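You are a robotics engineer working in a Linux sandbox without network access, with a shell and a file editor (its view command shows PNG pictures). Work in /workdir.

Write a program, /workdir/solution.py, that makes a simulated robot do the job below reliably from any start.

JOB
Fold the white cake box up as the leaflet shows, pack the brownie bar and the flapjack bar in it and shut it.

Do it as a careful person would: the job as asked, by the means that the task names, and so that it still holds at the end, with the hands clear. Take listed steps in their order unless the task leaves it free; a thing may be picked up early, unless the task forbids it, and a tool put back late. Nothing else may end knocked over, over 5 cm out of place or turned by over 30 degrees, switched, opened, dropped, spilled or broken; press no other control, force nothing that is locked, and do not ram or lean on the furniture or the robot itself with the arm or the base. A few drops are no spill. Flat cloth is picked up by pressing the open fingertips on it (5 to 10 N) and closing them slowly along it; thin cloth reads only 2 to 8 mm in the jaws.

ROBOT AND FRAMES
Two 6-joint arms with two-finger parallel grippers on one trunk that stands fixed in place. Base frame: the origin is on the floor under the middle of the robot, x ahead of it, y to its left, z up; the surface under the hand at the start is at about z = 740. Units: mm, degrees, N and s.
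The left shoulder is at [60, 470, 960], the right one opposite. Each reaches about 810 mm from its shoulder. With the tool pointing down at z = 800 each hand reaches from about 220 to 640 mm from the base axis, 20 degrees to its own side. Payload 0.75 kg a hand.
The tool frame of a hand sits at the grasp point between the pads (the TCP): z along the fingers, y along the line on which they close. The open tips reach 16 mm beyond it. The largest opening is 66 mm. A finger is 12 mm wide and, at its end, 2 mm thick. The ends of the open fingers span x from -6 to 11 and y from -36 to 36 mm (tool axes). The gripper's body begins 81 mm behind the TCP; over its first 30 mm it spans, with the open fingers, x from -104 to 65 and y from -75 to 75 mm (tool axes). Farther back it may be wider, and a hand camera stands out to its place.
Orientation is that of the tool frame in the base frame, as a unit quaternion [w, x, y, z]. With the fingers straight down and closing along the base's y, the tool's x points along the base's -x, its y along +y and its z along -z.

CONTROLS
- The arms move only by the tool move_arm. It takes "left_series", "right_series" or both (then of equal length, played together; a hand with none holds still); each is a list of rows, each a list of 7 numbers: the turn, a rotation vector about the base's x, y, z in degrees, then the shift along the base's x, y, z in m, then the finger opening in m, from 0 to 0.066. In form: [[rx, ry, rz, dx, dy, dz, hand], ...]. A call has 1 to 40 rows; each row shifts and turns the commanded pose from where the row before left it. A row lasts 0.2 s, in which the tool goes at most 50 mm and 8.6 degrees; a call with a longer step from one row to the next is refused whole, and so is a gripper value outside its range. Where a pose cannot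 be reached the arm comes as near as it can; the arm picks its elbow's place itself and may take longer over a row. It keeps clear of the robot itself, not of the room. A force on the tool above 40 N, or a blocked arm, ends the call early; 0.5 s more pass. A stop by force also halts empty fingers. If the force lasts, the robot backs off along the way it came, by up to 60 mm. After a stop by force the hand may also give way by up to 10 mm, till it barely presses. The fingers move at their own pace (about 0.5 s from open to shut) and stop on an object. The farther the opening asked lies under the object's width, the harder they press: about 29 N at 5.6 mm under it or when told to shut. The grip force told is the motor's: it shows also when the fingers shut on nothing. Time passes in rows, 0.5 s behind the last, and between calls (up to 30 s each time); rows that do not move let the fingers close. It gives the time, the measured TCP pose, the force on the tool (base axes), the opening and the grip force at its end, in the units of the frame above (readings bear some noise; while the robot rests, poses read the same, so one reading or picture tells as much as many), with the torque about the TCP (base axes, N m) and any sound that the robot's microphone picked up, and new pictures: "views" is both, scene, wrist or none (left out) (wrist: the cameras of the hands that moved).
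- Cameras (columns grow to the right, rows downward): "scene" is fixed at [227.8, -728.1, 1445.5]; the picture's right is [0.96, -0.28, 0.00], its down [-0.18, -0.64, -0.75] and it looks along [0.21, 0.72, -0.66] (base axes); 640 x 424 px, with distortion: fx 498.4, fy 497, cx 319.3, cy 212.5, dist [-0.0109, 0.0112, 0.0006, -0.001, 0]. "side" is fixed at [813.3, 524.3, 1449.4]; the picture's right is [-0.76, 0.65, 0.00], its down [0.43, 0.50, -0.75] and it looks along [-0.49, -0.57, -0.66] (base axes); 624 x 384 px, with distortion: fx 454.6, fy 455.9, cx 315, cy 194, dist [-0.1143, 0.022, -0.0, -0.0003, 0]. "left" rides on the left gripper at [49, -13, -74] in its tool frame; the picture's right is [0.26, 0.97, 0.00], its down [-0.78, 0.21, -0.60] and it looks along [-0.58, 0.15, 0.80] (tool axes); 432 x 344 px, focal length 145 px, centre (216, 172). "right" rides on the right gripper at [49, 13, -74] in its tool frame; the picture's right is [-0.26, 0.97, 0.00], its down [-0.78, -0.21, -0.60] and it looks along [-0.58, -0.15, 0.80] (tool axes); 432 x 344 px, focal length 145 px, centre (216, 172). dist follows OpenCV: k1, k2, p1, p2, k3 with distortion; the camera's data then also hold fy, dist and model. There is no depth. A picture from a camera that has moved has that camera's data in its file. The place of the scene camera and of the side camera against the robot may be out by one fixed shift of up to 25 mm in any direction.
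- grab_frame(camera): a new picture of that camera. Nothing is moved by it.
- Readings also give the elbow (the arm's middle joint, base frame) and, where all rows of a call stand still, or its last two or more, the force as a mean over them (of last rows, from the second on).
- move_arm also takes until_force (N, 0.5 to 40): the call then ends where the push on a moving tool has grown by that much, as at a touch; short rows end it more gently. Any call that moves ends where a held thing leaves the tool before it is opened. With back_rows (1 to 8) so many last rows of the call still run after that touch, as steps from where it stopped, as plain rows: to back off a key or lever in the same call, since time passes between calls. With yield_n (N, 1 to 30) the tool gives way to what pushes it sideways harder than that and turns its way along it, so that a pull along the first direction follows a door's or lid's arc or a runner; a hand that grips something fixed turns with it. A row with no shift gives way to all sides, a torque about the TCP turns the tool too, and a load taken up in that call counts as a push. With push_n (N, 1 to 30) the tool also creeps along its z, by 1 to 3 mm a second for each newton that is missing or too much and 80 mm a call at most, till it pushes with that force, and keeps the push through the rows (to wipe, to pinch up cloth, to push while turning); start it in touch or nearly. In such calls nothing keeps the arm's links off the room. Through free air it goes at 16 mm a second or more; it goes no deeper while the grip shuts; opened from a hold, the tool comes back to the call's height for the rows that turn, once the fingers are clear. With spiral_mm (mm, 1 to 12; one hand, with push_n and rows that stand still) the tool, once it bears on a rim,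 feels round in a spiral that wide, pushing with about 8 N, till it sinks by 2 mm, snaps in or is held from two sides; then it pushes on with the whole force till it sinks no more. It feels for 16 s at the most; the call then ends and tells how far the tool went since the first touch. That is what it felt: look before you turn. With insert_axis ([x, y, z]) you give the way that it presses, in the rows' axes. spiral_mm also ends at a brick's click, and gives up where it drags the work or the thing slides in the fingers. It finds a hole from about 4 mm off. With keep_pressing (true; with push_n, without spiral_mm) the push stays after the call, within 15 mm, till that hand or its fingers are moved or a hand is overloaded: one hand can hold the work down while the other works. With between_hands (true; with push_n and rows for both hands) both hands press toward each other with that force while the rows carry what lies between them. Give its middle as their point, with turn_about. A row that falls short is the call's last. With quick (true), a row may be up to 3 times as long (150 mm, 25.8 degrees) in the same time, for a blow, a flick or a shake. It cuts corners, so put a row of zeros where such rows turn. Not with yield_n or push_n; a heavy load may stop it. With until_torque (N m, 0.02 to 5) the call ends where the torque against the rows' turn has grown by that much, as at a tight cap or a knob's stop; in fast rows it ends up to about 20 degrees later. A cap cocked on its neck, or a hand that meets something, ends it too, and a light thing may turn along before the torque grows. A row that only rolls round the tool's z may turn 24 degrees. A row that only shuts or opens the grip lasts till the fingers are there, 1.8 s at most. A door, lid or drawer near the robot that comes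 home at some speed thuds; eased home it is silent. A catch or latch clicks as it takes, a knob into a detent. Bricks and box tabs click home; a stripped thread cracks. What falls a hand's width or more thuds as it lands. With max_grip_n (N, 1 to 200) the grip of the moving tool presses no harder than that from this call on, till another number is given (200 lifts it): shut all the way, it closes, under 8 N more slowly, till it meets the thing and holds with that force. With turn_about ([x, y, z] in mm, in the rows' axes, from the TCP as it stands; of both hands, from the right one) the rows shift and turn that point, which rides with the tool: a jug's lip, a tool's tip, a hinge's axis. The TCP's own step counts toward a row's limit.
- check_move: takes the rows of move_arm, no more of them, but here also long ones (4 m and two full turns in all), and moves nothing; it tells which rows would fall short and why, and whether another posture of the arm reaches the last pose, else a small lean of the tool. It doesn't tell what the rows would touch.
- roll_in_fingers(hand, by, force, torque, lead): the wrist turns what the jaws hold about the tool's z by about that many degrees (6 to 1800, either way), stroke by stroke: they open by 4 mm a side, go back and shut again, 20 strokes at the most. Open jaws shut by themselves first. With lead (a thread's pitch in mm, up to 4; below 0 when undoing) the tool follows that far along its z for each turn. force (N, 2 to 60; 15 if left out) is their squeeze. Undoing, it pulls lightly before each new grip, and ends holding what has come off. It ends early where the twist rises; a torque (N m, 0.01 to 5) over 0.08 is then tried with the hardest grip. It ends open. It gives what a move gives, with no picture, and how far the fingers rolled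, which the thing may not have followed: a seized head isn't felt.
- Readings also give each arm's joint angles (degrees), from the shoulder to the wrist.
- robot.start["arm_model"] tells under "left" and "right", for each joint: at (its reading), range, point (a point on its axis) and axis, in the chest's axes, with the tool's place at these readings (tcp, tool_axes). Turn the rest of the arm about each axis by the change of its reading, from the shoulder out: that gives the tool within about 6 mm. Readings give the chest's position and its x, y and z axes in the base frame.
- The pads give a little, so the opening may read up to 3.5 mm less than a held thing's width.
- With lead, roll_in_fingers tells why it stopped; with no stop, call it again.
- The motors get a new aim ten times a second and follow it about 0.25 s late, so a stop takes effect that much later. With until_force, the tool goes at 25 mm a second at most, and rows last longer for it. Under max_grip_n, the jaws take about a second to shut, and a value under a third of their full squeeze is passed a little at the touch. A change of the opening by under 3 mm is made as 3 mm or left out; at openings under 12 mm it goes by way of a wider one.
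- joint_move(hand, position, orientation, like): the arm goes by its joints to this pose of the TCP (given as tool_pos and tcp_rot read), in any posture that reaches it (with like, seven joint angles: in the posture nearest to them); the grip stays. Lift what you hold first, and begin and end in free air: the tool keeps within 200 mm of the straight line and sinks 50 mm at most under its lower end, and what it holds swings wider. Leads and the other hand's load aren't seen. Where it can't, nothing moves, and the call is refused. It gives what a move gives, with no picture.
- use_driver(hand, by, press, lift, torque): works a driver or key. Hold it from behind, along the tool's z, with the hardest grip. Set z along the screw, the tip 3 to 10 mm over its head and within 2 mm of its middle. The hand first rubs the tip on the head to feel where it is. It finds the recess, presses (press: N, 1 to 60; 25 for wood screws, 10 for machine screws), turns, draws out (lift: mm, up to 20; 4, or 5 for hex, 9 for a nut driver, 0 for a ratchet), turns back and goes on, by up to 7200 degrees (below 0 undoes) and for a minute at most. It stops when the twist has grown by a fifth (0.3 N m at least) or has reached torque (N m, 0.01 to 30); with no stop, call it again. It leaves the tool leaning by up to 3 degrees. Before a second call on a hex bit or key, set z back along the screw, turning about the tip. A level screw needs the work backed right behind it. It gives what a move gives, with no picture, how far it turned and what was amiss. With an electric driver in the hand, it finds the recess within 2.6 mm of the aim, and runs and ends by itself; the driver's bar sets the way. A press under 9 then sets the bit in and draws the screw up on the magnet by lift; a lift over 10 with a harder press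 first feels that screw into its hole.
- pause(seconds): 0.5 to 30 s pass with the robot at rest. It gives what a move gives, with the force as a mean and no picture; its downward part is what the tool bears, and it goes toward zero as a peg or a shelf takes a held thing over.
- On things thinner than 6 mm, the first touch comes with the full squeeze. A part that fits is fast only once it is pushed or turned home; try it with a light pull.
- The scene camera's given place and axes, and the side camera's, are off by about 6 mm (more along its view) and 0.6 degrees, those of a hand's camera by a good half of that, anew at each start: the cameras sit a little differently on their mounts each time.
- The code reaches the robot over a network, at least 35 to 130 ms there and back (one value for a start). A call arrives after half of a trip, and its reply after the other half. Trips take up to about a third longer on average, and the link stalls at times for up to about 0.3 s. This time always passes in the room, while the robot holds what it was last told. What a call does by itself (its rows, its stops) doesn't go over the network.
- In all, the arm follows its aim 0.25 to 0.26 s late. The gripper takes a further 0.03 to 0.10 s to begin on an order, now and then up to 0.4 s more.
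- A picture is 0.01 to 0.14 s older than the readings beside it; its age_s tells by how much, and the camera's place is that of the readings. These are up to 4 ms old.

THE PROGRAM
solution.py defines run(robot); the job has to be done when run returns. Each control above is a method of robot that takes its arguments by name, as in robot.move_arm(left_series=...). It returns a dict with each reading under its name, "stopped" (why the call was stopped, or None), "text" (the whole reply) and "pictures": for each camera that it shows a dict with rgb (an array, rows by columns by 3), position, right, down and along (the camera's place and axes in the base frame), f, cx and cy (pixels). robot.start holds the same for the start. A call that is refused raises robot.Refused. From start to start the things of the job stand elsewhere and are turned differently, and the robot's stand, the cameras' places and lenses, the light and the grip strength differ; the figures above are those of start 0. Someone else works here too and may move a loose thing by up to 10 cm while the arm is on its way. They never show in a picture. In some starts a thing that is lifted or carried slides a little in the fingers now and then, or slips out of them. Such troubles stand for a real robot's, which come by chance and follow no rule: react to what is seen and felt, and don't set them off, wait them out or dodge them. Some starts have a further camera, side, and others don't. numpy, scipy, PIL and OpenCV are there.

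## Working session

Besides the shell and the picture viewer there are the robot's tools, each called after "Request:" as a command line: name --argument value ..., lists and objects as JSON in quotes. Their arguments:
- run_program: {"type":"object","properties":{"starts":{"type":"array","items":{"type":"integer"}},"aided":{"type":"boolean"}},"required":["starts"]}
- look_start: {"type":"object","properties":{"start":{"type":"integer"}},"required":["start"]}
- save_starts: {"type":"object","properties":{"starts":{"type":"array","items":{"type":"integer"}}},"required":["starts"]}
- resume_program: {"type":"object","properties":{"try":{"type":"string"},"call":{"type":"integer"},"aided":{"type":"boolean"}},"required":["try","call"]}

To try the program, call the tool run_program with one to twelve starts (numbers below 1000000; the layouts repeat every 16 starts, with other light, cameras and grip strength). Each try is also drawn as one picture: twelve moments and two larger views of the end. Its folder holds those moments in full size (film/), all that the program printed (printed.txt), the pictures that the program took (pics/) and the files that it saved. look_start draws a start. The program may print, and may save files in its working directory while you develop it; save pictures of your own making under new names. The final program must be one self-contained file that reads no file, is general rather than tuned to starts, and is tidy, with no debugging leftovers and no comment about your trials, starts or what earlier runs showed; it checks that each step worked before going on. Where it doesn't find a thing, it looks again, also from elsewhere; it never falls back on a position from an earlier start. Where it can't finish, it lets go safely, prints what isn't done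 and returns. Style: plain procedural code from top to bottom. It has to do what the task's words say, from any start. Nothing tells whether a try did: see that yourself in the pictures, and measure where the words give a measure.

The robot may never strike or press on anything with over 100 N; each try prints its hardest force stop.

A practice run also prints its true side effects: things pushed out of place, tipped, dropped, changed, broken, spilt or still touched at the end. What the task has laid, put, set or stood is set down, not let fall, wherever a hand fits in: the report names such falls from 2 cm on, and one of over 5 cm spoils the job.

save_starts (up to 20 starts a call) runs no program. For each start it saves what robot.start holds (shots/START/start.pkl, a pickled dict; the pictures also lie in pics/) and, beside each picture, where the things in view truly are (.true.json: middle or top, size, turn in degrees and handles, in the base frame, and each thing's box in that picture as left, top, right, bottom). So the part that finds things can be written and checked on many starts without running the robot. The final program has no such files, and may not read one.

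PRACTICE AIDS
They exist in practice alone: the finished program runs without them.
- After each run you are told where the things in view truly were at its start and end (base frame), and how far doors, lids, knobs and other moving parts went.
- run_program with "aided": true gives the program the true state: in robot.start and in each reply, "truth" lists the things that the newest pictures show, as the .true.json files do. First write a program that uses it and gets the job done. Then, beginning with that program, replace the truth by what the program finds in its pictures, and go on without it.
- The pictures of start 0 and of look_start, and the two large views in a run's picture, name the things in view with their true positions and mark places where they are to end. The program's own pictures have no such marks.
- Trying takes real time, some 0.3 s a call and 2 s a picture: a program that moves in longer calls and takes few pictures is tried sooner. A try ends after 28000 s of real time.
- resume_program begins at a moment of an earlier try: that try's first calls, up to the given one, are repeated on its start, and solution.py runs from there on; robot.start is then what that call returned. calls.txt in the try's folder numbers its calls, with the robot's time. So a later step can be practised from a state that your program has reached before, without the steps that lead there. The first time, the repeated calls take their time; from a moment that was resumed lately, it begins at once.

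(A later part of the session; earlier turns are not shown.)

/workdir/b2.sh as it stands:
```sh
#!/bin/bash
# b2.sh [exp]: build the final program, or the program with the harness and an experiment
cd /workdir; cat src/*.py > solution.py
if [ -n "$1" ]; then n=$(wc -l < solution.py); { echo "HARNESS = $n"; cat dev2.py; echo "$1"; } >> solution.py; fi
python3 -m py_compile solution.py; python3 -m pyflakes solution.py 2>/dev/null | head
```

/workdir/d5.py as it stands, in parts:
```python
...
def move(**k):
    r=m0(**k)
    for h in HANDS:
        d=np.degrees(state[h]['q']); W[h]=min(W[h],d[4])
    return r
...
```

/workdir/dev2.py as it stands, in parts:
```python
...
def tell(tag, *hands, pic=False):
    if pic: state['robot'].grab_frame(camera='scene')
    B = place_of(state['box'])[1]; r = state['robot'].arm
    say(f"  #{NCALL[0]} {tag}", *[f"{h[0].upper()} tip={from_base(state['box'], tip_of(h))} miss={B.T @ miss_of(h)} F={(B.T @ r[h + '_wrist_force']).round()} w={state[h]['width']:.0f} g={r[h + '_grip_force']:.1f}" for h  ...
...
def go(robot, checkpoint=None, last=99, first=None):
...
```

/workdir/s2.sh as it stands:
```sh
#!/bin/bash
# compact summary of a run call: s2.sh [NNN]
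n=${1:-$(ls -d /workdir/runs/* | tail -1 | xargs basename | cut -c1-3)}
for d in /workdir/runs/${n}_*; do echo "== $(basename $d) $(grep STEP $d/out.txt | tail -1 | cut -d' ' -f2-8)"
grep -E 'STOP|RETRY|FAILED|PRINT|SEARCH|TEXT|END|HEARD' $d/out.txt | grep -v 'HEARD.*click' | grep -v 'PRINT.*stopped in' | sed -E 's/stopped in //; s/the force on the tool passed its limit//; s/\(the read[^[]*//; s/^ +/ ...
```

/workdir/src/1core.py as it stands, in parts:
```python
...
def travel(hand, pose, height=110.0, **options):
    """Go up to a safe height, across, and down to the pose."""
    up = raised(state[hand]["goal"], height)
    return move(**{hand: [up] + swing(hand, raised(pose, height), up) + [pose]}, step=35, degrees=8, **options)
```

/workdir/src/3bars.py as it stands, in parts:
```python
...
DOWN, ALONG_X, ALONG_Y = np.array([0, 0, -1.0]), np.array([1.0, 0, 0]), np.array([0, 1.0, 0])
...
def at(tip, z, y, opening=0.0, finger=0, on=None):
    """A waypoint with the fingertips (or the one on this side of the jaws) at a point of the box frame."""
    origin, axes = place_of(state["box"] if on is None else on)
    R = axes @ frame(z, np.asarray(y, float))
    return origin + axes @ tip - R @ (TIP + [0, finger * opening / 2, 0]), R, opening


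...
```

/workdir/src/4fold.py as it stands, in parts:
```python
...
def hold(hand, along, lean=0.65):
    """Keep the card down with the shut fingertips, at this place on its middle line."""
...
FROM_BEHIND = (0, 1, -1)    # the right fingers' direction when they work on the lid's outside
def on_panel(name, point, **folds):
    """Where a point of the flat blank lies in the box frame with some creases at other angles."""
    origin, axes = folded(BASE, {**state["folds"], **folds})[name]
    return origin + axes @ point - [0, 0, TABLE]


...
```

Request:
run_program --starts '[7,8,11,14,19,20,21,31]' --aided true

```text
start 7: the program ran to its end; ended at 1086 s after 572 calls; force stops 0; side effects: none; picture: runs/066_start7/film.png
truly, at the start (base frame, mm): white cake box middle [342.0, -123.0, 741.0], turned -152.0 degrees; brownie bar middle [281.0, 208.0, 749.0], turned -78.0 degrees; white cake box inside top [343.0, -124.0, 743.0], turned -152.0 degrees; flapjack bar middle [452.0, 204.0, 749.0], turned 167.0 degrees; white cake box left front ear middle [386.0, 27.0, 741.0], turned to -0.0 degrees (shut 90.0, open 0.0); white cake box right side middle [246.0, -173.0, 741.0], turned to -0.0 degrees (shut 90.0, open 0.0); white cake box inner wall middle [262.0, 30.0, 741.0], turned to -0.0 degrees (shut 90.0, open 0.0); white cake box back wall middle [394.0, -223.0, 741.0], turned to -0.0 degrees (shut 90.0, open 0.0); white cake box wall top middle [276.0, 4.0, 741.0], turned to -0.0 degrees (shut 90.0, open 0.0); white cake box right back ear middle [298.0, -273.0, 741.0], turned to 0.0 degrees (shut 90.0, open 0.0); white cake box front wall middle [289.0, -22.0, 741.0], turned to -0.0 degrees (shut 90.0, open 0.0); white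 cake box left side middle [438.0, -73.0, 741.0], turned to -0.0 degrees (shut 90.0, open 0.0); white cake box right front ear middle [194.0, -73.0, 741.0], turned to -0.0 degrees (shut 90.0, open 0.0); white cake box left back ear middle [490.0, -173.0, 741.0], turned to 0.0 degrees (shut 90.0, open 0.0); white cake box lid middle [444.0, -319.0, 741.0], turned to 0.0 degrees (shut 90.0, open 0.0); white cake box right lid wing middle [359.0, -367.0, 741.0], turned to 0.0 degrees (shut 90.0, open 0.0)
truly, at the end (base frame, mm): white cake box middle [392.0, 101.0, 741.0], turned 180.0 degrees; white cake box inside top [392.0, 99.0, 743.0], turned 180.0 degrees; flapjack bar middle [389.0, 58.0, 752.0], turned 90.0 degrees; white cake box wall top middle [392.0, 185.0, 794.0], turned to 92.1 degrees (shut 90.0, open 0.0); white cake box right front ear middle [340.0, 185.0, 768.0], turned to 89.6 degrees (shut 90.0, open 0.0); white cake box front wall middle [392.0, 188.0, 768.0], turned to 89.5 degrees (shut 90.0, open 0.0); white cake box inner wall middle [392.0, 181.0, 768.0], turned to 87.1 degrees (shut 90.0, open 0.0); white cake box lid flap middle [392.0, 176.0, 773.0], turned to 87.5 degrees (shut 90.0, open 0.0); white cake box left front ear middle [444.0, 184.0, 768.0], turned to 89.6 degrees (shut 90.0, open 0.0); white cake box lid middle [392.0, 94.0, 795.0], turned to 92.3 degrees (shut 90.0, open 0.0); white cake box right lid wing middle [316.0, 97.0, 774.0], turned to 92.5 degrees (shut 90.0, open 0.0); white cake box right side middle [311.0, 101.0, 768.0], turned to 90.1 degrees (shut 90.0, open 0.0); white cake box left lid wing middle [466.0, 97.0, 774.0], turned to 98.6 degrees (shut 90.0, open 0.0); white cake box left side middle [473.0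, 101.0, 768.0], turned to 90.6 degrees (shut 90.0, open 0.0); white cake box right back ear middle [340.0, 18.0, 768.0], turned to 89.5 degrees (shut 90.0, open 0.0); white cake box back wall middle [392.0, 13.0, 768.0], turned to 87.6 degrees (shut 90.0, open 0.0)
truly, parts that move: white cake box left front ear turns from 90 (shut) to 0 (open) degrees: -0 at the start, -70.6 to 154.2 on the way, 89.6 at the end; white cake box right side turns from 90 (shut) to 0 (open) degrees: -0 at the start, -0 to 158.2 on the way, 90.1 at the end; white cake box inner wall turns from 90 (shut) to 0 (open) degrees: -0 at the start, -0 to 111.4 on the way, 87.1 at the end; white cake box back wall turns from 90 (shut) to 0 (open) degrees: -0 at the start, -0.7 to 90.5 on the way, 87.6 at the end; white cake box wall top turns from 90 (shut) to 0 (open) degrees: -0 at the start, -0 to 97.9 on the way, 92.1 at the end; white cake box right back ear turns from 90 (shut) to 0 (open) degrees: 0 at the start, -69.5 to 148.9 on the way, 89.5 at the end; white cake box front wall turns from 90 (shut) to 0 (open) degrees: -0 at the start, -0.1 to 90.6 on the way, 89.5 at the end; white cake box left side turns from 90 (shut) to 0 (open) degrees: -0 at the start, -0 to 158.6 on the way, 90.6 at the end

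start 8: the program ran to its end; ended at 1213 s after 658 calls; force stops 1, the hardest at 40 N; side effects: none; picture: runs/066_start8/film.png
truly, at the start (base frame, mm): white cake box middle [388.0, -192.0, 741.0], turned -165.0 degrees; brownie bar middle [341.0, 130.0, 749.0], turned 17.0 degrees; white cake box inside top [388.0, -194.0, 743.0], turned -165.0 degrees; flapjack bar middle [462.0, 174.0, 749.0], turned 159.0 degrees; white cake box back wall middle [416.0, -302.0, 741.0], turned to -0.0 degrees (shut 90.0, open 0.0); white cake box right back ear middle [312.0, -328.0, 741.0], turned to 0.0 degrees (shut 90.0, open 0.0); white cake box right side middle [283.0, -219.0, 741.0], turned to -0.0 degrees (shut 90.0, open 0.0); white cake box lid middle [444.0, -406.0, 741.0], turned to 0.0 degrees (shut 90.0, open 0.0); white cake box left back ear middle [521.0, -274.0, 741.0], turned to 0.0 degrees (shut 90.0, open 0.0); white cake box right lid wing middle [350.0, -434.0, 741.0], turned to 0.0 degrees (shut 90.0, open 0.0); white cake box left side middle [493.0, -165.0, 741.0], turned to -0.0 degrees (shut 90.0, open 0.0); white cake box inner wall middle [344.0, -25.0, 741.0], turned to -0.0 degrees (shut 90.0, open 0.0); white cake box left lid wing middle [539.0, -385.0, 741.0], turned to 0.0 degrees (shut 90.0, open 0.0); white cake box wall top middle [352.0, -53.0, 741.0], turned to -0.0 degrees (shut 90.0, open 0.0); white cake box front wall middle [359.0, -82.0, 741.0], turned to -0.0 degrees (shut 90.0, open 0.0); white cake box right front ear middle [255.0, -110.0, 741.0], turned to -0.0 degrees (shut 90.0, open 0.0)
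truly, at the end (base frame, mm): white cake box middle [399.0, 103.0, 741.0], turned 179.0 degrees; brownie bar middle [398.0, 123.0, 752.0], turned 89.0 degrees; white cake box inside top [399.0, 101.0, 743.0], turned 179.0 degrees; flapjack bar middle [398.0, 63.0, 752.0], turned 88.0 degrees; white cake box wall top middle [402.0, 186.0, 795.0], turned to 89.4 degrees (shut 90.0, open 0.0); white cake box right front ear middle [349.0, 188.0, 768.0], turned to 89.6 degrees (shut 90.0, open 0.0); white cake box front wall middle [402.0, 190.0, 768.0], turned to 89.5 degrees (shut 90.0, open 0.0); white cake box inner wall middle [401.0, 183.0, 768.0], turned to 91.1 degrees (shut 90.0, open 0.0); white cake box lid flap middle [401.0, 179.0, 772.0], turned to 86.1 degrees (shut 90.0, open 0.0); white cake box left front ear middle [453.0, 185.0, 768.0], turned to 89.6 degrees (shut 90.0, open 0.0); white cake box lid middle [399.0, 96.0, 794.0], turned to 92.4 degrees (shut 90.0, open 0.0); white cake box right lid wing middle [324.0, 101.0, 774.0], turned to 95.1 degrees (shut 90.0, open 0.0); white cake box right side middle [318.0, 105.0, 768.0], turned to 89.7 degrees (shut 90.0, open 0.0); white cake box left lid wing middle [472.0, 97.0, 774.0], turned to 101.0 degrees (shut 90.0, open 0.0); white cake box left side middle [481.0, 101.0, 768.0], turned to 90.7 degrees (shut 90.0, open 0.0); white cake box right back ear middle [345.0, 21.0, 768.0], turned to 89.5 degrees (shut 90.0, open 0.0)
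truly, parts that move: white cake box back wall turns from 90 (shut) to 0 (open) degrees: -0 at the start, -1.2 to 90.5 on the way, 87.7 at the end; white cake box right back ear turns from 90 (shut) to 0 (open) degrees: 0 at the start, -72.1 to 150.4 on the way, 89.5 at the end; white cake box right side turns from 90 (shut) to 0 (open) degrees: -0 at the start, -0 to 159 on the way, 89.7 at the end; white cake box lid turns from 90 (shut) to 0 (open) degrees: 0 at the start, 0 to 92.4 on the way, 92.4 at the end; white cake box left back ear turns from 90 (shut) to 0 (open) degrees: 0 at the start, -72.6 to 151.2 on the way, 89.5 at the end; white cake box right lid wing turns from 90 (shut) to 0 (open) degrees: 0 at the start, 0 to 160.5 on the way, 95.1 at the end; white cake box left side turns from 90 (shut) to 0 (open) degrees: -0 at the start, -0 to 159.2 on the way, 90.7 at the end; white cake box inner wall turns from 90 (shut) to 0 (open) degrees: -0 at the start, -0 to 116.2 on the way, 91.1 at the end

start 11: the program ran to its end; ended at 1101 s after 572 calls; force stops 0; side effects: none; picture: runs/066_start11/film.png
truly, at the start (base frame, mm): white cake box middle [358.0, -59.0, 741.0], turned 158.0 degrees; brownie bar middle [312.0, 265.0, 749.0], turned 131.0 degrees; white cake box inside top [358.0, -61.0, 743.0], turned 158.0 degrees; flapjack bar middle [596.0, 224.0, 749.0], turned 161.0 degrees; white cake box back wall middle [315.0, -164.0, 741.0], turned to -0.0 degrees (shut 90.0, open 0.0); white cake box right side middle [258.0, -18.0, 741.0], turned to -0.0 degrees (shut 90.0, open 0.0); white cake box left side middle [459.0, -101.0, 741.0], turned to -0.0 degrees (shut 90.0, open 0.0); white cake box right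 back ear middle [216.0, -122.0, 741.0], turned to 0.0 degrees (shut 90.0, open 0.0); white cake box left back ear middle [416.0, -205.0, 741.0], turned to 0.0 degrees (shut 90.0, open 0.0); white cake box front wall middle [402.0, 45.0, 741.0], turned to -0.0 degrees (shut 90.0, open 0.0); white cake box wall top middle [413.0, 73.0, 741.0], turned to -0.0 degrees (shut 90.0, open 0.0); white cake box right front ear middle [301.0, 86.0, 741.0], turned to -0.0 degrees (shut 90.0, open 0.0); white cake box left front ear middle [501.0, 3.0, 741.0], turned to -0.0 degrees (shut 90.0, open 0.0); white cake box lid middle [274.0, -264.0, 741.0], turned to -0.0 degrees (shut 90.0, open 0.0); white cake box inner wall middle [424.0, 100.0, 741.0], turned to -0.0 degrees (shut 90.0, open 0.0); white cake box right lid wing middle [183.0, -230.0, 741.0], turned to 0.0 degrees (shut 90.0, open 0.0)
truly, at the end (base frame, mm): white cake box middle [394.0, 98.0, 741.0], turned 179.0 degrees; brownie bar middle [397.0, 119.0, 752.0], turned 89.0 degrees; white cake box inside top [394.0, 96.0, 743.0], turned 179.0 degrees; flapjack bar middle [395.0, 61.0, 752.0], turned 89.0 degrees; white cake box wall top middle [395.0, 181.0, 794.0], turned to 92.5 degrees (shut 90.0, open 0.0); white cake box right front ear middle [343.0, 182.0, 768.0], turned to 89.6 degrees (shut 90.0, open 0.0); white cake box front wall middle [396.0, 185.0, 768.0], turned to 89.5 degrees (shut 90.0, open 0.0); white cake box inner wall middle [395.0, 178.0, 768.0], turned to 86.7 degrees (shut 90.0, open 0.0); white cake box lid flap middle [395.0, 173.0, 772.0], turned to 87.3 degrees (shut 90.0, open 0.0); white cake box left front ear middle [448.0, 180.0, 768.0], turned to 89.6 degrees (shut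 90.0, open 0.0); white cake box lid middle [394.0, 91.0, 794.0], turned to 92.5 degrees (shut 90.0, open 0.0); white cake box right lid wing middle [317.0, 95.0, 774.0], turned to 91.3 degrees (shut 90.0, open 0.0); white cake box right side middle [313.0, 99.0, 768.0], turned to 90.0 degrees (shut 90.0, open 0.0); white cake box left lid wing middle [468.0, 93.0, 774.0], turned to 97.4 degrees (shut 90.0, open 0.0); white cake box left side middle [476.0, 96.0, 768.0], turned to 89.8 degrees (shut 90.0, open 0.0); white cake box right back ear middle [341.0, 15.0, 768.0], turned to 89.5 degrees (shut 90.0, open 0.0)
truly, parts that move: white cake box back wall turns from 90 (shut) to 0 (open) degrees: -0 at the start, -0.2 to 90.5 on the way, 87.6 at the end; white cake box right side turns from 90 (shut) to 0 (open) degrees: -0 at the start, -0 to 154.2 on the way, 90 at the end; white cake box left side turns from 90 (shut) to 0 (open) degrees: -0 at the start, -0 to 154.6 on the way, 89.8 at the end; white cake box right back ear turns from 90 (shut) to 0 (open) degrees: 0 at the start, -56.7 to 148.1 on the way, 89.5 at the end; white cake box left back ear turns from 90 (shut) to 0 (open) degrees: 0 at the start, -57.3 to 150.1 on the way, 89.5 at the end; white cake box front wall turns from 90 (shut) to 0 (open) degrees: -0 at the start, -0.1 to 90.5 on the way, 89.5 at the end; white cake box wall top turns from 90 (shut) to 0 (open) degrees: -0 at the start, -0 to 97.1 on the way, 92.5 at the end; white cake box right front ear turns from 90 (shut) to 0 (open) degrees: -0 at the start, -56.7 to 150 on the way, 89.6 at the end

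start 14: the program ran to its end; ended at 1248 s after 683 calls; force stops 1, the hardest at 40 N; side effects: none; picture: runs/066_start14/film.png
truly, at the start (base frame, mm): white cake box middle [395.0, -107.0, 741.0], turned 160.0 degrees; brownie bar middle [366.0, 159.0, 749.0], turned 84.0 degrees; white cake box inside top [395.0, -108.0, 743.0], turned 160.0 degrees; flapjack bar middle [521.0, 205.0, 749.0], turned -58.0 degrees; white cake box right front ear middle [333.0, 36.0, 741.0], turned to -0.0 degrees (shut 90.0, open 0.0); white cake box right side middle [294.0, -69.0, 741.0], turned to -0.0 degrees (shut 90.0, open 0.0); white cake box right back ear middle [255.0, -175.0, 741.0], turned to 0.0 degrees (shut 90.0, open 0.0); white cake box inner wall middle [455.0, 55.0, 741.0], turned to -0.0 degrees (shut 90.0, open 0.0); white cake box wall top middle [445.0, 28.0, 741.0], turned to -0.0 degrees (shut 90.0, open 0.0); white cake box back wall middle [356.0, -213.0, 741.0], turned to -0.0 degrees (shut 90.0, open 0.0); white cake box front wall middle [435.0, 0.0, 741.0], turned to -0.0 degrees (shut 90.0, open 0.0); white cake box right lid wing middle [226.0, -283.0, 741.0], turned to 0.0 degrees (shut 90.0, open 0.0); white cake box lid middle [319.0, -314.0, 741.0], turned to 0.0 degrees (shut 90.0, open 0.0); white cake box left side middle [497.0, -144.0, 741.0], turned to -0.0 degrees (shut 90.0, open 0.0); white cake box left back ear middle [458.0, -250.0, 741.0], turned to 0.0 degrees (shut 90.0, open 0.0); white cake box left front ear middle [536.0, -39.0, 741.0], turned to -0.0 degrees (shut 90.0, open 0.0)
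truly, at the end (base frame, mm): white cake box middle [395.0, 109.0, 741.0], turned 180.0 degrees; brownie bar middle [438.0, 347.0, 749.0], turned 124.0 degrees; white cake box inside top [395.0, 107.0, 743.0], turned 180.0 degrees; flapjack bar middle [550.0, 362.0, 749.0], turned -89.0 degrees; white cake box wall top middle [395.0, 192.0, 795.0], turned to 88.7 degrees (shut 90.0, open 0.0); white cake box lid flap middle [395.0, -212.0, 771.0], turned to 24.2 degrees (shut 90.0, open 0.0); white cake box right front ear middle [343.0, 192.0, 768.0], turned to 89.6 degrees (shut 90.0, open 0.0); white cake box front wall middle [395.0, 196.0, 768.0], turned to 89.5 degrees (shut 90.0, open 0.0); white cake box inner wall middle [395.0, 188.0, 768.0], turned to 90.5 degrees (shut 90.0, open 0.0); white cake box left front ear middle [448.0, 192.0, 768.0], turned to 89.6 degrees (shut 90.0, open 0.0); white cake box right side middle [313.0, 109.0, 768.0], turned to 89.1 degrees (shut 90.0, open 0.0); white cake box right lid wing middle [298.0, -115.0, 758.0], turned to 16.9 degrees (shut 90.0, open 0.0); white cake box lid middle [395.0, -112.0, 751.0], turned to 4.3 degrees (shut 90.0, open 0.0); white cake box left side middle [477.0, 109.0, 768.0], turned to 89.6 degrees (shut 90.0, open 0.0); white cake box left lid wing middle [491.0, -115.0, 758.0], turned to 17.7 degrees (shut 90.0, open 0.0); white cake box right back ear middle [342.0, 22.0, 768.0], turned to 83.0 degrees (shut 90.0, open 0.0)
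truly, parts that move: white cake box right front ear turns from 90 (shut) to 0 (open) degrees: -0 at the start, -69.4 to 147.7 on the way, 89.6 at the end; white cake box right side turns from 90 (shut) to 0 (open) degrees: -0 at the start, -0 to 158.1 on the way, 89.1 at the end; white cake box right back ear turns from 90 (shut) to 0 (open) degrees: 0 at the start, -69.3 to 148.6 on the way, 83 at the end; white cake box inner wall turns from 90 (shut) to 0 (open) degrees: -0 at the start, -0 to 111.5 on the way, 90.5 at the end; white cake box wall top turns from 90 (shut) to 0 (open) degrees: -0 at the start, -0 to 97.5 on the way, 88.7 at the end; white cake box back wall turns from 90 (shut) to 0 (open) degrees: -0 at the start, -0.2 to 27.9 on the way, 1.6 at the end; white cake box front wall turns from 90 (shut) to 0 (open) degrees: -0 at the start, -0.1 to 90.6 on the way, 89.5 at the end; white cake box right lid wing turns from 90 (shut) to 0 (open) degrees: 0 at the start, 0 to 43.2 on the way, 16.9 at the end

start 19: the program ran to its end; ended at 1129 s after 586 calls; force stops 1, the hardest at 40 N; side effects: none; picture: runs/066_start19/film.png
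truly, at the start (base frame, mm): white cake box middle [361.0, -89.0, 741.0], turned -163.0 degrees; brownie bar middle [331.0, 212.0, 749.0], turned 78.0 degrees; white cake box inside top [361.0, -91.0, 743.0], turned -163.0 degrees; flapjack bar middle [466.0, 150.0, 749.0], turned 61.0 degrees; white cake box inner wall middle [311.0, 76.0, 741.0], turned to -0.0 degrees (shut 90.0, open 0.0); white cake box wall top middle [320.0, 48.0, 741.0], turned to -0.0 degrees (shut 90.0, open 0.0); white cake box front wall middle [328.0, 20.0, 741.0], turned to -0.0 degrees (shut 90.0, open 0.0); white cake box left front ear middle [432.0, 50.0, 741.0], turned to -0.0 degrees (shut 90.0, open 0.0); white cake box right front ear middle [225.0, -12.0, 741.0], turned to -0.0 degrees (shut 90.0, open 0.0); white cake box right side middle [257.0, -120.0, 741.0], turned to -0.0 degrees (shut 90.0, open 0.0); white cake box left side middle [464.0, -58.0, 741.0], turned to -0.0 degrees (shut 90.0, open 0.0); white cake box right back ear middle [290.0, -228.0, 741.0], turned to 0.0 degrees (shut 90.0, open 0.0); white cake box back wall middle [393.0, -197.0, 741.0], turned to -0.0 degrees (shut 90.0, open 0.0); white cake box left back ear middle [497.0, -166.0, 741.0], turned to 0.0 degrees (shut 90.0, open 0.0); white cake box right lid wing middle [332.0, -332.0, 741.0], turned to 0.0 degrees (shut 90.0, open 0.0); white cake box lid middle [424.0, -301.0, 741.0], turned to 0.0 degrees (shut 90.0, open 0.0)
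truly, at the end (base frame, mm): white cake box middle [397.0, 97.0, 741.0], turned 178.0 degrees; brownie bar middle [399.0, 119.0, 752.0], turned 87.0 degrees; white cake box inside top [397.0, 95.0, 743.0], turned 178.0 degrees; flapjack bar middle [394.0, 54.0, 752.0], turned 88.0 degrees; white cake box wall top middle [400.0, 180.0, 794.0], turned to 92.5 degrees (shut 90.0, open 0.0); white cake box right front ear middle [348.0, 182.0, 768.0], turned to 89.6 degrees (shut 90.0, open 0.0); white cake box front wall middle [400.0, 184.0, 768.0], turned to 89.5 degrees (shut 90.0, open 0.0); white cake box inner wall middle [400.0, 177.0, 768.0], turned to 88.0 degrees (shut 90.0, open 0.0); white cake box lid flap middle [400.0, 172.0, 770.0], turned to 85.3 degrees (shut 90.0, open 0.0); white cake box left front ear middle [452.0, 178.0, 768.0], turned to 89.6 degrees (shut 90.0, open 0.0); white cake box lid middle [397.0, 90.0, 793.0], turned to 93.2 degrees (shut 90.0, open 0.0); white cake box right side middle [316.0, 100.0, 768.0], turned to 90.0 degrees (shut 90.0, open 0.0); white cake box right lid wing middle [321.0, 96.0, 773.0], turned to 92.5 degrees (shut 90.0, open 0.0); white cake box left lid wing middle [471.0, 90.0, 773.0], turned to 98.5 degrees (shut 90.0, open 0.0); white cake box left side middle [478.0, 94.0, 768.0], turned to 90.1 degrees (shut 90.0, open 0.0); white cake box right back ear middle [342.0, 15.0, 768.0], turned to 89.5 degrees (shut 90.0, open 0.0)
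truly, parts that move: white cake box inner wall turns from 90 (shut) to 0 (open) degrees: -0 at the start, -0 to 110.7 on the way, 88 at the end; white cake box wall top turns from 90 (shut) to 0 (open) degrees: -0 at the start, -0.1 to 97.5 on the way, 92.5 at the end; white cake box front wall turns from 90 (shut) to 0 (open) degrees: -0 at the start, -0.1 to 90.6 on the way, 89.5 at the end; white cake box left front ear turns from 90 (shut) to 0 (open) degrees: -0 at the start, -64.8 to 150.2 on the way, 89.6 at the end; white cake box right front ear turns from 90 (shut) to 0 (open) degrees: -0 at the start, -65.6 to 147.2 on the way, 89.6 at the end; white cake box right side turns from 90 (shut) to 0 (open) degrees: -0 at the start, -0 to 157 on the way, 90 at the end; white cake box left side turns from 90 (shut) to 0 (open) degrees: -0 at the start, -0 to 156.8 on the way, 90.1 at the end; white cake box right back ear turns from 90 (shut) to 0 (open) degrees: 0 at the start, -65.6 to 148.8 on the way, 89.5 at the end

start 20: the program ran to its end; ended at 1135 s after 623 calls; force stops 2, the hardest at 40 N; side effects: none; picture: runs/066_start20/film.png
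truly, at the start (base frame, mm): white cake box middle [449.0, -41.0, 741.0], turned 150.0 degrees; brownie bar middle [270.0, 239.0, 749.0], turned -120.0 degrees; white cake box inside top [448.0, -42.0, 743.0], turned 150.0 degrees; flapjack bar middle [476.0, 199.0, 749.0], turned 111.0 degrees; white cake box right front ear middle [412.0, 111.0, 741.0], turned to -0.0 degrees (shut 90.0, open 0.0); white cake box inner wall middle [535.0, 109.0, 741.0], turned to -0.0 degrees (shut 90.0, open 0.0); white cake box wall top middle [521.0, 83.0, 741.0], turned to -0.0 degrees (shut 90.0, open 0.0); white cake box front wall middle [506.0, 58.0, 741.0], turned to -0.0 degrees (shut 90.0, open 0.0); white cake box right side middle [356.0, 13.0, 741.0], turned to -0.0 degrees (shut 90.0, open 0.0); white cake box left front ear middle [599.0, 3.0, 741.0], turned to -0.0 degrees (shut 90.0, open 0.0)
truly, at the end (base frame, mm): white cake box middle [392.0, 96.0, 741.0], turned 179.0 degrees; brownie bar middle [397.0, 118.0, 752.0], turned -91.0 degrees; white cake box inside top [392.0, 94.0, 743.0], turned 179.0 degrees; flapjack bar middle [391.0, 55.0, 752.0], turned 89.0 degrees; white cake box wall top middle [393.0, 179.0, 795.0], turned to 88.3 degrees (shut 90.0, open 0.0); white cake box right front ear middle [342.0, 179.0, 767.0], turned to 89.6 degrees (shut 90.0, open 0.0); white cake box front wall middle [393.0, 182.0, 768.0], turned to 89.5 degrees (shut 90.0, open 0.0); white cake box inner wall middle [393.0, 176.0, 769.0], turned to 91.8 degrees (shut 90.0, open 0.0); white cake box lid flap middle [393.0, 171.0, 773.0], turned to 86.6 degrees (shut 90.0, open 0.0); white cake box left front ear middle [445.0, 178.0, 767.0], turned to 89.6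 degrees (shut 90.0, open 0.0); white cake box lid middle [392.0, 88.0, 795.0], turned to 92.3 degrees (shut 90.0, open 0.0); white cake box right lid wing middle [316.0, 93.0, 774.0], turned to 92.9 degrees (shut 90.0, open 0.0); white cake box right side middle [311.0, 96.0, 768.0], turned to 91.1 degrees (shut 90.0, open 0.0); white cake box left lid wing middle [466.0, 91.0, 774.0], turned to 99.3 degrees (shut 90.0, open 0.0); white cake box left side middle [473.0, 95.0, 768.0], turned to 91.1 degrees (shut 90.0, open 0.0); white cake box right back ear middle [340.0, 13.0, 767.0], turned to 89.5 degrees (shut 90.0, open 0.0)
truly, parts that move: white cake box right front ear turns from 90 (shut) to 0 (open) degrees: -0 at the start, -70 to 150.2 on the way, 89.6 at the end; white cake box inner wall turns from 90 (shut) to 0 (open) degrees: -0 at the start, -0 to 118.1 on the way, 91.8 at the end; white cake box wall top turns from 90 (shut) to 0 (open) degrees: -0 at the start, -0 to 97.4 on the way, 88.3 at the end; white cake box front wall turns from 90 (shut) to 0 (open) degrees: -0 at the start, -0.1 to 90.6 on the way, 89.5 at the end; white cake box right side turns from 90 (shut) to 0 (open) degrees: -0 at the start, -0 to 158.3 on the way, 91.1 at the end; white cake box left front ear turns from 90 (shut) to 0 (open) degrees: -0 at the start, -70.1 to 153.4 on the way, 89.6 at the end; white cake box lid flap turns from 90 (shut) to 0 (open) degrees: 0 at the start, 0 to 121.3 on the way, 86.6 at the end; white cake box left lid wing turns from 90 (shut) to 0 (open) degrees: 0 at the start, 0 to 167 on the way, 99.3 at the end

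start 21: the program ran to its end; ended at 1078 s after 556 calls; force stops 0; side effects: none; picture: runs/066_start21/film.png
truly, at the start (base frame, mm): white cake box middle [409.0, -111.0, 741.0], turned -175.0 degrees; brownie bar middle [314.0, 228.0, 749.0], turned 164.0 degrees; white cake box inside top [410.0, -112.0, 743.0], turned -175.0 degrees; flapjack bar middle [477.0, 253.0, 749.0], turned 139.0 degrees; white cake box right front ear middle [292.0, -7.0, 741.0], turned to -0.0 degrees (shut 90.0, open 0.0); white cake box front wall middle [400.0, 2.0, 741.0], turned to -0.0 degrees (shut 90.0, open 0.0); white cake box right side middle [302.0, -120.0, 741.0], turned to -0.0 degrees (shut 90.0, open 0.0); white cake box wall top middle [397.0, 32.0, 741.0], turned to -0.0 degrees (shut 90.0, open 0.0); white cake box inner wall middle [395.0, 61.0, 741.0], turned to -0.0 degrees (shut 90.0, open 0.0); white cake box left front ear middle [508.0, 11.0, 741.0], turned to -0.0 degrees (shut 90.0, open 0.0); white cake box left side middle [517.0, -101.0, 741.0], turned to -0.0 degrees (shut 90.0, open 0.0); white cake box right back ear middle [311.0, -232.0, 741.0], turned to 0.0 degrees (shut 90.0, open 0.0); white cake box back wall middle [419.0, -223.0, 741.0], turned to -0.0 degrees (shut 90.0, open 0.0); white cake box left back ear middle [527.0, -214.0, 741.0], turned to 0.0 degrees (shut 90.0, open 0.0); leaflet middle [680.0, -38.0, 873.0], turned -82.0 degrees; white cake box right lid wing middle [331.0, -343.0, 741.0], turned to 0.0 degrees (shut 90.0, open 0.0)
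truly, at the end (base frame, mm): white cake box middle [383.0, 99.0, 741.0], turned 180.0 degrees; brownie bar middle [384.0, 118.0, 752.0], turned 90.0 degrees; white cake box inside top [383.0, 97.0, 743.0], turned 180.0 degrees; flapjack bar middle [380.0, 57.0, 752.0], turned 89.0 degrees; white cake box wall top middle [383.0, 182.0, 795.0], turned to 90.3 degrees (shut 90.0, open 0.0); white cake box right front ear middle [331.0, 182.0, 768.0], turned to 89.6 degrees (shut 90.0, open 0.0); white cake box front wall middle [383.0, 185.0, 768.0], turned to 89.5 degrees (shut 90.0, open 0.0); white cake box lid flap middle [383.0, 174.0, 775.0], turned to 88.1 degrees (shut 90.0, open 0.0); white cake box inner wall middle [383.0, 178.0, 768.0], turned to 89.0 degrees (shut 90.0, open 0.0); white cake box left front ear middle [435.0, 182.0, 768.0], turned to 89.6 degrees (shut 90.0, open 0.0); white cake box lid middle [383.0, 91.0, 796.0], turned to 91.5 degrees (shut 90.0, open 0.0); white cake box right lid wing middle [308.0, 95.0, 775.0], turned to 94.8 degrees (shut 90.0, open 0.0); white cake box right side middle [302.0, 99.0, 768.0], turned to 89.8 degrees (shut 90.0, open 0.0); white cake box left lid wing middle [456.0, 95.0, 776.0], turned to 100.2 degrees (shut 90.0, open 0.0); white cake box left side middle [464.0, 98.0, 768.0], turned to 90.7 degrees (shut 90.0, open 0.0); white cake box right back ear middle [330.0, 15.0, 768.0], turned to 89.5 degrees (shut 90.0, open 0.0)
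truly, parts that move: white cake box right front ear turns from 90 (shut) to 0 (open) degrees: -0 at the start, -70.1 to 148 on the way, 89.6 at the end; white cake box front wall turns from 90 (shut) to 0 (open) degrees: -0 at the start, -0.1 to 90.5 on the way, 89.5 at the end; white cake box right side turns from 90 (shut) to 0 (open) degrees: -0 at the start, -0 to 158.5 on the way, 89.8 at the end; white cake box wall top turns from 90 (shut) to 0 (open) degrees: -0 at the start, -0 to 98.3 on the way, 90.3 at the end; white cake box inner wall turns from 90 (shut) to 0 (open) degrees: -0 at the start, -0 to 111.8 on the way, 89 at the end; white cake box left front ear turns from 90 (shut) to 0 (open) degrees: -0 at the start, -71.2 to 151.1 on the way, 89.6 at the end; white cake box left side turns from 90 (shut) to 0 (open) degrees: -0 at the start, -0 to 158.7 on the way, 90.7 at the end; white cake box right back ear turns from 90 (shut) to 0 (open) degrees: 0 at the start, -70.4 to 147.2 on the way, 89.5 at the end

start 31: the program ran to its end; ended at 1145 s after 594 calls; force stops 0; side effects: none; picture: runs/066_start31/film.png
truly, at the start (base frame, mm): white cake box middle [448.0, -91.0, 741.0], turned -178.0 degrees; brownie bar middle [321.0, 173.0, 749.0], turned -9.0 degrees; white cake box inside top [448.0, -93.0, 743.0], turned -178.0 degrees; flapjack bar middle [585.0, 151.0, 749.0], turned -30.0 degrees; white cake box right back ear middle [344.0, -208.0, 741.0], turned to 0.0 degrees (shut 90.0, open 0.0); white cake box back wall middle [452.0, -204.0, 741.0], turned to -0.0 degrees (shut 90.0, open 0.0); white cake box right side middle [340.0, -95.0, 741.0], turned to -0.0 degrees (shut 90.0, open 0.0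); white cake box right lid wing middle [359.0, -319.0, 741.0], turned to 0.0 degrees (shut 90.0, open 0.0); white cake box lid middle [456.0, -312.0, 741.0], turned to 0.0 degrees (shut 90.0, open 0.0); white cake box left back ear middle [560.0, -200.0, 741.0], turned to 0.0 degrees (shut 90.0, open 0.0); white cake box right front ear middle [336.0, 17.0, 741.0], turned to -0.0 degrees (shut 90.0, open 0.0); white cake box left side middle [556.0, -87.0, 741.0], turned to -0.0 degrees (shut 90.0, open 0.0); white cake box front wall middle [444.0, 22.0, 741.0], turned to -0.0 degrees (shut 90.0, open 0.0); white cake box left lid wing middle [554.0, -312.0, 741.0], turned to 0.0 degrees (shut 90.0, open 0.0); white cake box wall top middle [443.0, 52.0, 741.0], turned to -0.0 degrees (shut 90.0, open 0.0); white cake box inner wall middle [442.0, 81.0, 741.0], turned to -0.0 degrees (shut 90.0, open 0.0)
truly, at the end (base frame, mm): white cake box middle [388.0, 102.0, 741.0], turned 180.0 degrees; brownie bar middle [387.0, 124.0, 752.0], turned 91.0 degrees; white cake box inside top [388.0, 100.0, 743.0], turned 180.0 degrees; flapjack bar middle [390.0, 60.0, 752.0], turned 90.0 degrees; white cake box wall top middle [388.0, 185.0, 794.0], turned to 93.0 degrees (shut 90.0, open 0.0); white cake box right front ear middle [336.0, 185.0, 768.0], turned to 89.6 degrees (shut 90.0, open 0.0); white cake box front wall middle [388.0, 189.0, 768.0], turned to 89.5 degrees (shut 90.0, open 0.0); white cake box lid flap middle [388.0, 177.0, 774.0], turned to 87.8 degrees (shut 90.0, open 0.0); white cake box inner wall middle [388.0, 182.0, 768.0], turned to 86.3 degrees (shut 90.0, open 0.0); white cake box left front ear middle [440.0, 185.0, 768.0], turned to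 89.6 degrees (shut 90.0, open 0.0); white cake box lid middle [388.0, 95.0, 795.0], turned to 91.8 degrees (shut 90.0, open 0.0); white cake box right lid wing middle [312.0, 99.0, 775.0], turned to 93.3 degrees (shut 90.0, open 0.0); white cake box right side middle [306.0, 102.0, 768.0], turned to 89.9 degrees (shut 90.0, open 0.0); white cake box left lid wing middle [461.0, 98.0, 775.0], turned to 99.7 degrees (shut 90.0, open 0.0); white cake box left side middle [469.0, 102.0, 768.0], turned to 89.9 degrees (shut 90.0, open 0.0); white cake box right back ear middle [335.0, 19.0, 768.0], turned to 89.5 degrees (shut 90.0, open 0.0)
truly, parts that move: white cake box right back ear turns from 90 (shut) to 0 (open) degrees: 0 at the start, -64.1 to 150.3 on the way, 89.5 at the end; white cake box back wall turns from 90 (shut) to 0 (open) degrees: -0 at the start, -0.5 to 90.5 on the way, 87.6 at the end; white cake box right side turns from 90 (shut) to 0 (open) degrees: -0 at the start, -0 to 156.5 on the way, 89.9 at the end; white cake box right lid wing turns from 90 (shut) to 0 (open) degrees: 0 at the start, 0 to 156.9 on the way, 93.3 at the end; white cake box lid turns from 90 (shut) to 0 (open) degrees: 0 at the start, -0.1 to 91.8 on the way, 91.8 at the end; white cake box left back ear turns from 90 (shut) to 0 (open) degrees: 0 at the start, -62.8 to 150.7 on the way, 89.5 at the end; white cake box right front ear turns from 90 (shut) to 0 (open) degrees: -0 at the start, -64.1 to 150.9 on the way, 89.6 at the end; white cake box left side turns from 90 (shut) to 0 (open) degrees: -0 at the start, -0 to 156.3 on the way, 89.9 at the end
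```

```bash
cd /workdir; ./s2.sh 066 | grep -v '^END'
```

```text
== 066_start11 28 shut ok call 572 t=1099 cpu=2
RETRY bring_blank 1
RETRY lift_flap RW 1
RETRY lift_flap LF 1
== 066_start14 21 raise_back FAILED call 677 t=1234 cpu=11
RETRY bring_blank 1
STOP 307 roll_front:1139>seat_tabs:1164>grip:257 row 1 (right hand):  at 40 N [  8. -10.   0.] [-5. -4.  2.]
RETRY roll_front 1
RETRY raise_back 1
RETRY raise_back 2
RETRY raise_back 3
RETRY raise_back 4
RETRY raise_back 5
RETRY raise_back 6
STEP 21 raise_back FAILED call 677 t=1234 cpu=11 peak 36 l raise_back:1238>hold:965>bear:250 | LF=24
== 066_start19 28 shut ok call 586 t=1128 cpu=2
RETRY bring_blank 1
RETRY lift_flap RW 1
STOP 368 lift_flap:998 row 3 (right hand):  at 40 N [1. 1. 2.] [-12. -10.   1.]
RETRY lift_flap LW 1
SEARCH [390.8  96.3  -1.8] -> [390.8  96.3  -1.8]
PRINT Cut short: the box isn't where it was
RETRY stand_lid 1
== 066_start20 28 shut ok call 623 t=1134 cpu=2
STOP 54 bring_blank:941>slide:925 row 14 (right hand):  at 40 N [-9.  8.  2.] [12. -0.  0.]
RETRY bring_blank 1
SEARCH [426.9 -54.3 -20.4] -> [398.9 -90.3  -6. ]
PRINT Cut short: the box isn't where it was
RETRY bring_blank 2
RETRY lift_flap IW 1
RETRY lift_flap IW 2
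RETRY lift_flap RW 1
STOP 410 lift_flap:998 row 3 (right hand):  at 40 N [-3.  1. -1.] [-6. -5.  0.]
RETRY lift_flap LW 1
== 066_start21 28 shut ok call 556 t=1076 cpu=2
RETRY lift_flap RW 1
RETRY lift_flap LW 1
== 066_start31 28 shut ok call 594 t=1144 cpu=4
RETRY lift_flap RS 1
RETRY lift_flap RW 1
SEARCH [390.4 101.8  -0. ] -> [390.4 101.8  -0. ]
PRINT Cut short: the box isn't where it was
RETRY pack flapjack -40 1
SEARCH [390.2 102.1   0. ] -> [390.2 102.1   0. ]
PRINT Cut short: the box isn't where it was
RETRY shut 1
== 066_start7 28 shut ok call 572 t=1085 cpu=2
RETRY bring_blank 1
RETRY lift_flap LF 1
== 066_start8 28 shut ok call 658 t=1212 cpu=2
RETRY bring_blank 1
SEARCH [ 388.3 -102.     0.8] -> [ 388.3 -102.     0.8]
PRINT Cut short: the box isn't where it was
RETRY fold_ear 1 -1 1
SEARCH [ 387.7 -101.6    0.7] -> [ 387.7 -101.6    0.7]
PRINT Cut short: the box isn't where it was
RETRY fold_ear -1 -1 1
STOP 299 fold_ear:1073 row 5 (right hand):  at 40 N [-5.  6.  3.] [-1. -1. -0.]
RETRY fold_ear -1 1 1
RETRY lift_flap RW 1
```

```bash
cd /workdir && grep -A28 'STEP 17' runs/066_start14/out.txt | cut -c1-150; sed -n 1228,1250p solution.py
```

```text
STEP 17 shift_box ok call 374 t=704 cpu=1 peak 22 l shift_box:1194>take_front:1184 | 
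  #379 located [388.9  98.6  -0.1] dbox [0.1 2.4 0.1] bare 0.000 | 
STEP 18 lift_flap RW ok call 388 t=725 cpu=0 peak 28 r lift_flap:990 | RW=17
  #393 located [390.3  98.7   0.1] dbox [-0.3  3.3 -0.1] bare 0.000 | 
STEP 19 lift_flap LW ok call 404 t=744 cpu=0 peak 35 r lift_flap:990 | LW=18
  #409 located [387.7  96.6  -0.2] dbox [0.3 2.4 0.2] bare 0.000 | 
STEP 20 lift_flap LF ok call 416 t=761 cpu=0 peak 28 r lift_flap:999 | LF=17
  #420 located [387.6  97.1  -0.1] dbox [0.4 2.9 0.1] bare 0.000 | 
  #432 located [389.9  93.   -0.5] dbox [0.1 5.  0.5] bare 0.000 BW 6/4 LID 13/15 | RBE=83 BW=4 LID=15
  #441 located [388.7  94.2  -0.1] dbox [0.3 3.8 0.1] bare 0.000 | BW=0 LID=1
  RETRY raise_back 1
  #449 located [389.6  93.9   0. ] dbox [ 0.4  2.1 -0. ] tilt 1 bare 0.000 BW -0/0 | 
  #456 located [390.7  95.1  -0.4] dbox [-0.7  1.9  0.4] bare 0.000 | LID=4
  #466 located [390.   93.4   0.3] dbox [ 1.   7.6 -0.3] bare 0.000 | LF=25
  #478 located [390.9  93.9  -0.4] dbox [0.1 6.1 0.4] bare 0.000 BW 4/2 LID 8/8 | BW=2 LID=8
  #487 located [387.8  96.9   0.4] dbox [ 2.2  4.1 -0.4] bare 0.000 | BW=0 LID=0 LF=21
  RETRY raise_back 2
  #495 located [389.3  97.1   0.4] dbox [0.7 1.9 0.6] tilt 1 bare 0.000 BW -0/1 | 
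  #502 located [391.   96.8  -0.1] dbox [-1.   2.2  0.1] bare 0.000 | LID=4
  #513 located [391.1  97.6  -0.1] dbox [-0.1  7.4  1.1] bare 0.000 | LF=28
  #524 located [392.6  92.   -0.3] dbox [-0.6 12.   0.3] bare 0.000 BW 7/2 LID 3/5 | BW=2
  #533 located [390.3  99.2   0.6] dbox [ 1.7  4.8 -0.6] bare 0.000 | BW=0 LID=-0 LF=19
  RETRY raise_back 3
  #541 located [391.5 101.4   0.3] dbox [ 1.5  1.6 -0.3] tilt 1 bare 0.000 BW -0/1 | LF=21
  #548 located [392.6 101.5   0. ] dbox [ 0.4  2.5 -0. ] bare 0.000 | LID=4
  #559 located [392.2 100.9  -0. ] dbox [-0.2  7.1  1. ] bare 0.000 | LF=30
  #570 located [393.9  93.2  -0.3] dbox [-0.9 12.8  1.3] bare 0.004 BW 8/2 LID 3/5 | BW=2
  #579 located [391.9 101.8   0.5] dbox [1.1 4.2 0.5] bare 0.000 | BW=0 LID=-0 LF=18
  RETRY raise_back 4
    travel("right", below(-360, 25), 75)
    move(right=[below(-358, 5), below(-336, 3)], step=8, free=False)
    for arc in ((4, 10, 20), (30, 40, 50, 60), (70, 80, 90)):
        move(right=[fingers(a, min(20, 0.6 * a), 40, -1) for a in arc], step=15, free=False)
    risen = locate_box("back", "lid") > 70
    way_down = [fingers(70, 12, 40, -1), fingers(55, 8, 40, -1)] + [fingers(a, 0, 40, 1) for a in (45, 35, 25, 15)]
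    move(right=way_down, step=25, free=False)
    move(right=[fingers(8, 0, 16, 1), fingers(0, 0, 16, 1)], step=10, free=False)
    state["folds"].update(back=1, lid=0)
    dwell()
    hold("left", -185, 0.55)
    move(right=[below(-330, 2), below(-365, 4), below(-375, 50)], step=15, free=False)
    return risen


def behind_lid(back, lid, along=70.0):
    """Waypoint of the shut right fingertips on the outside of the lid."""
    return at(on_panel("lid", (0, -139.7 - along, -2), back=back, lid=lid), FROM_BEHIND, -ALONG_X)


def stand_lid():
    """Tip the box forward to get a finger under its lid, and set the back wall's crease so that the lid stays up."""
    rest(*HANDS)
```

```bash
cd /workdir && cat > /tmp/e.py <<'E'
def raise_back():
    def fingers(back, lid, opening, finger):
        point = on_panel("flap", (0, -325, 1.5 + 2.5 * finger), back=back, lid=lid)
        return at(np.maximum(point, [0, -400, 1 + 0.7 * opening * (finger > 0)]), FROM_BEHIND, ALONG_Y, opening, finger)
    def below(y, height):
        return at((0, y, height), FROM_BEHIND, ALONG_Y, 40, -1)
    hold("left", 0)
    travel("right", below(-360, 25), 75); tell('a', 'right', pic=True)
    move(right=[below(-358, 5), below(-336, 3)], step=8, free=False, views='wrist'); tell('b', 'right', pic=True)
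    for a in (4, 10, 20, 30, 40, 50):
        move(right=fingers(a, min(20, 0.6 * a), 40, -1), step=15, free=False, views='wrist'); tell(a, 'right', pic=True)
    return True
def run(robot): go(robot, ('066_start14', 20), last=21)
E
./b2.sh "$(cat /tmp/e.py)"
```

```text
(no output)
```

Request:
resume_program --try "066_start14" --call 416 --aided true

```text
start 14: the program ran to its end; ended at 787 s after 24 calls; force stops 1, the hardest at 40 N; side effects: cake box is still touched; cake box flap is still touched; picture: runs/067_start14/film.png
truly, at the start (base frame, mm): white cake box middle [395.0, -107.0, 741.0], turned 160.0 degrees; brownie bar middle [366.0, 159.0, 749.0], turned 84.0 degrees; white cake box inside top [395.0, -108.0, 743.0], turned 160.0 degrees; flapjack bar middle [521.0, 205.0, 749.0], turned -58.0 degrees; white cake box right front ear middle [333.0, 36.0, 741.0], turned to -0.0 degrees (shut 90.0, open 0.0); white cake box right side middle [294.0, -69.0, 741.0], turned to -0.0 degrees (shut 90.0, open 0.0); white cake box right back ear middle [255.0, -175.0, 741.0], turned to 0.0 degrees (shut 90.0, open 0.0); white cake box inner wall middle [455.0, 55.0, 741.0], turned to -0.0 degrees (shut 90.0, open 0.0); white cake box wall top middle [445.0, 28.0, 741.0], turned to -0.0 degrees (shut 90.0, open 0.0); white cake box back wall middle [356.0, -213.0, 741.0], turned to -0.0 degrees (shut 90.0, open 0.0); white cake box front wall middle [435.0, 0.0, 741.0], turned to -0.0 degrees (shut 90.0, open 0.0); white cake box right lid wing middle [226.0, -283.0, 741.0], turned to 0.0 degrees (shut 90.0, open 0.0); white cake box lid middle [319.0, -314.0, 741.0], turned to 0.0 degrees (shut 90.0, open 0.0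); white cake box left side middle [497.0, -144.0, 741.0], turned to -0.0 degrees (shut 90.0, open 0.0); white cake box left back ear middle [458.0, -250.0, 741.0], turned to 0.0 degrees (shut 90.0, open 0.0); white cake box left front ear middle [536.0, -39.0, 741.0], turned to -0.0 degrees (shut 90.0, open 0.0)
truly, at the end (base frame, mm): white cake box middle [390.0, 98.0, 741.0], turned 180.0 degrees; brownie bar middle [438.0, 347.0, 749.0], turned 124.0 degrees; white cake box inside top [390.0, 96.0, 743.0], turned 180.0 degrees; flapjack bar middle [550.0, 362.0, 749.0], turned -89.0 degrees; white cake box lid flap middle [389.0, -80.0, 955.0], turned to 21.0 degrees (shut 90.0, open 0.0); white cake box inner wall middle [390.0, 177.0, 768.0], turned to 90.4 degrees (shut 90.0, open 0.0); white cake box front wall middle [390.0, 185.0, 768.0], turned to 89.5 degrees (shut 90.0, open 0.0); white cake box right side middle [308.0, 98.0, 768.0], turned to 89.1 degrees (shut 90.0, open 0.0); white cake box wall top middle [390.0, 181.0, 795.0], turned to 88.8 degrees (shut 90.0, open 0.0); white cake box left side middle [471.0, 98.0, 768.0], turned to 89.5 degrees (shut 90.0, open 0.0); white cake box right front ear middle [337.0, 181.0, 768.0], turned to 89.6 degrees (shut 90.0, open 0.0); white cake box left front ear middle [442.0, 181.0, 768.0], turned to 89.6 degrees (shut 90.0, open 0.0); white cake box right back ear middle [337.0, 12.0, 768.0], turned to 85.8 degrees (shut 90.0, open 0.0); white cake box left back ear middle [442.0, 13.0, 768.0], turned to 86.3 degrees (shut 90.0, open 0.0); white cake box back wall middle [389.0, -8.0, 760.0], turned to 44.5 degrees (shut 90.0, open 0.0); white cake box lid middle [389.0, -54.0, 856.0], turned to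 26.2 degrees (shut 90.0, open 0.0)
truly, parts that move: white cake box right front ear turns from 90 (shut) to 0 (open) degrees: -0 at the start, -69.4 to 147.7 on the way, 89.6 at the end; white cake box right side turns from 90 (shut) to 0 (open) degrees: -0 at the start, -0 to 158.1 on the way, 89.1 at the end; white cake box right back ear turns from 90 (shut) to 0 (open) degrees: 0 at the start, -69.3 to 148.6 on the way, 85.8 at the end; white cake box inner wall turns from 90 (shut) to 0 (open) degrees: -0 at the start, -0 to 111.5 on the way, 90.4 at the end; white cake box wall top turns from 90 (shut) to 0 (open) degrees: -0 at the start, -0 to 97.5 on the way, 88.8 at the end; white cake box back wall turns from 90 (shut) to 0 (open) degrees: -0 at the start, -0.2 to 44.5 on the way, 44.5 at the end; white cake box front wall turns from 90 (shut) to 0 (open) degrees: -0 at the start, -0.1 to 90.6 on the way, 89.5 at the end; white cake box right lid wing turns from 90 (shut) to 0 (open) degrees: 0 at the start, 0 to 43.2 on the way, 16.9 at the end
```

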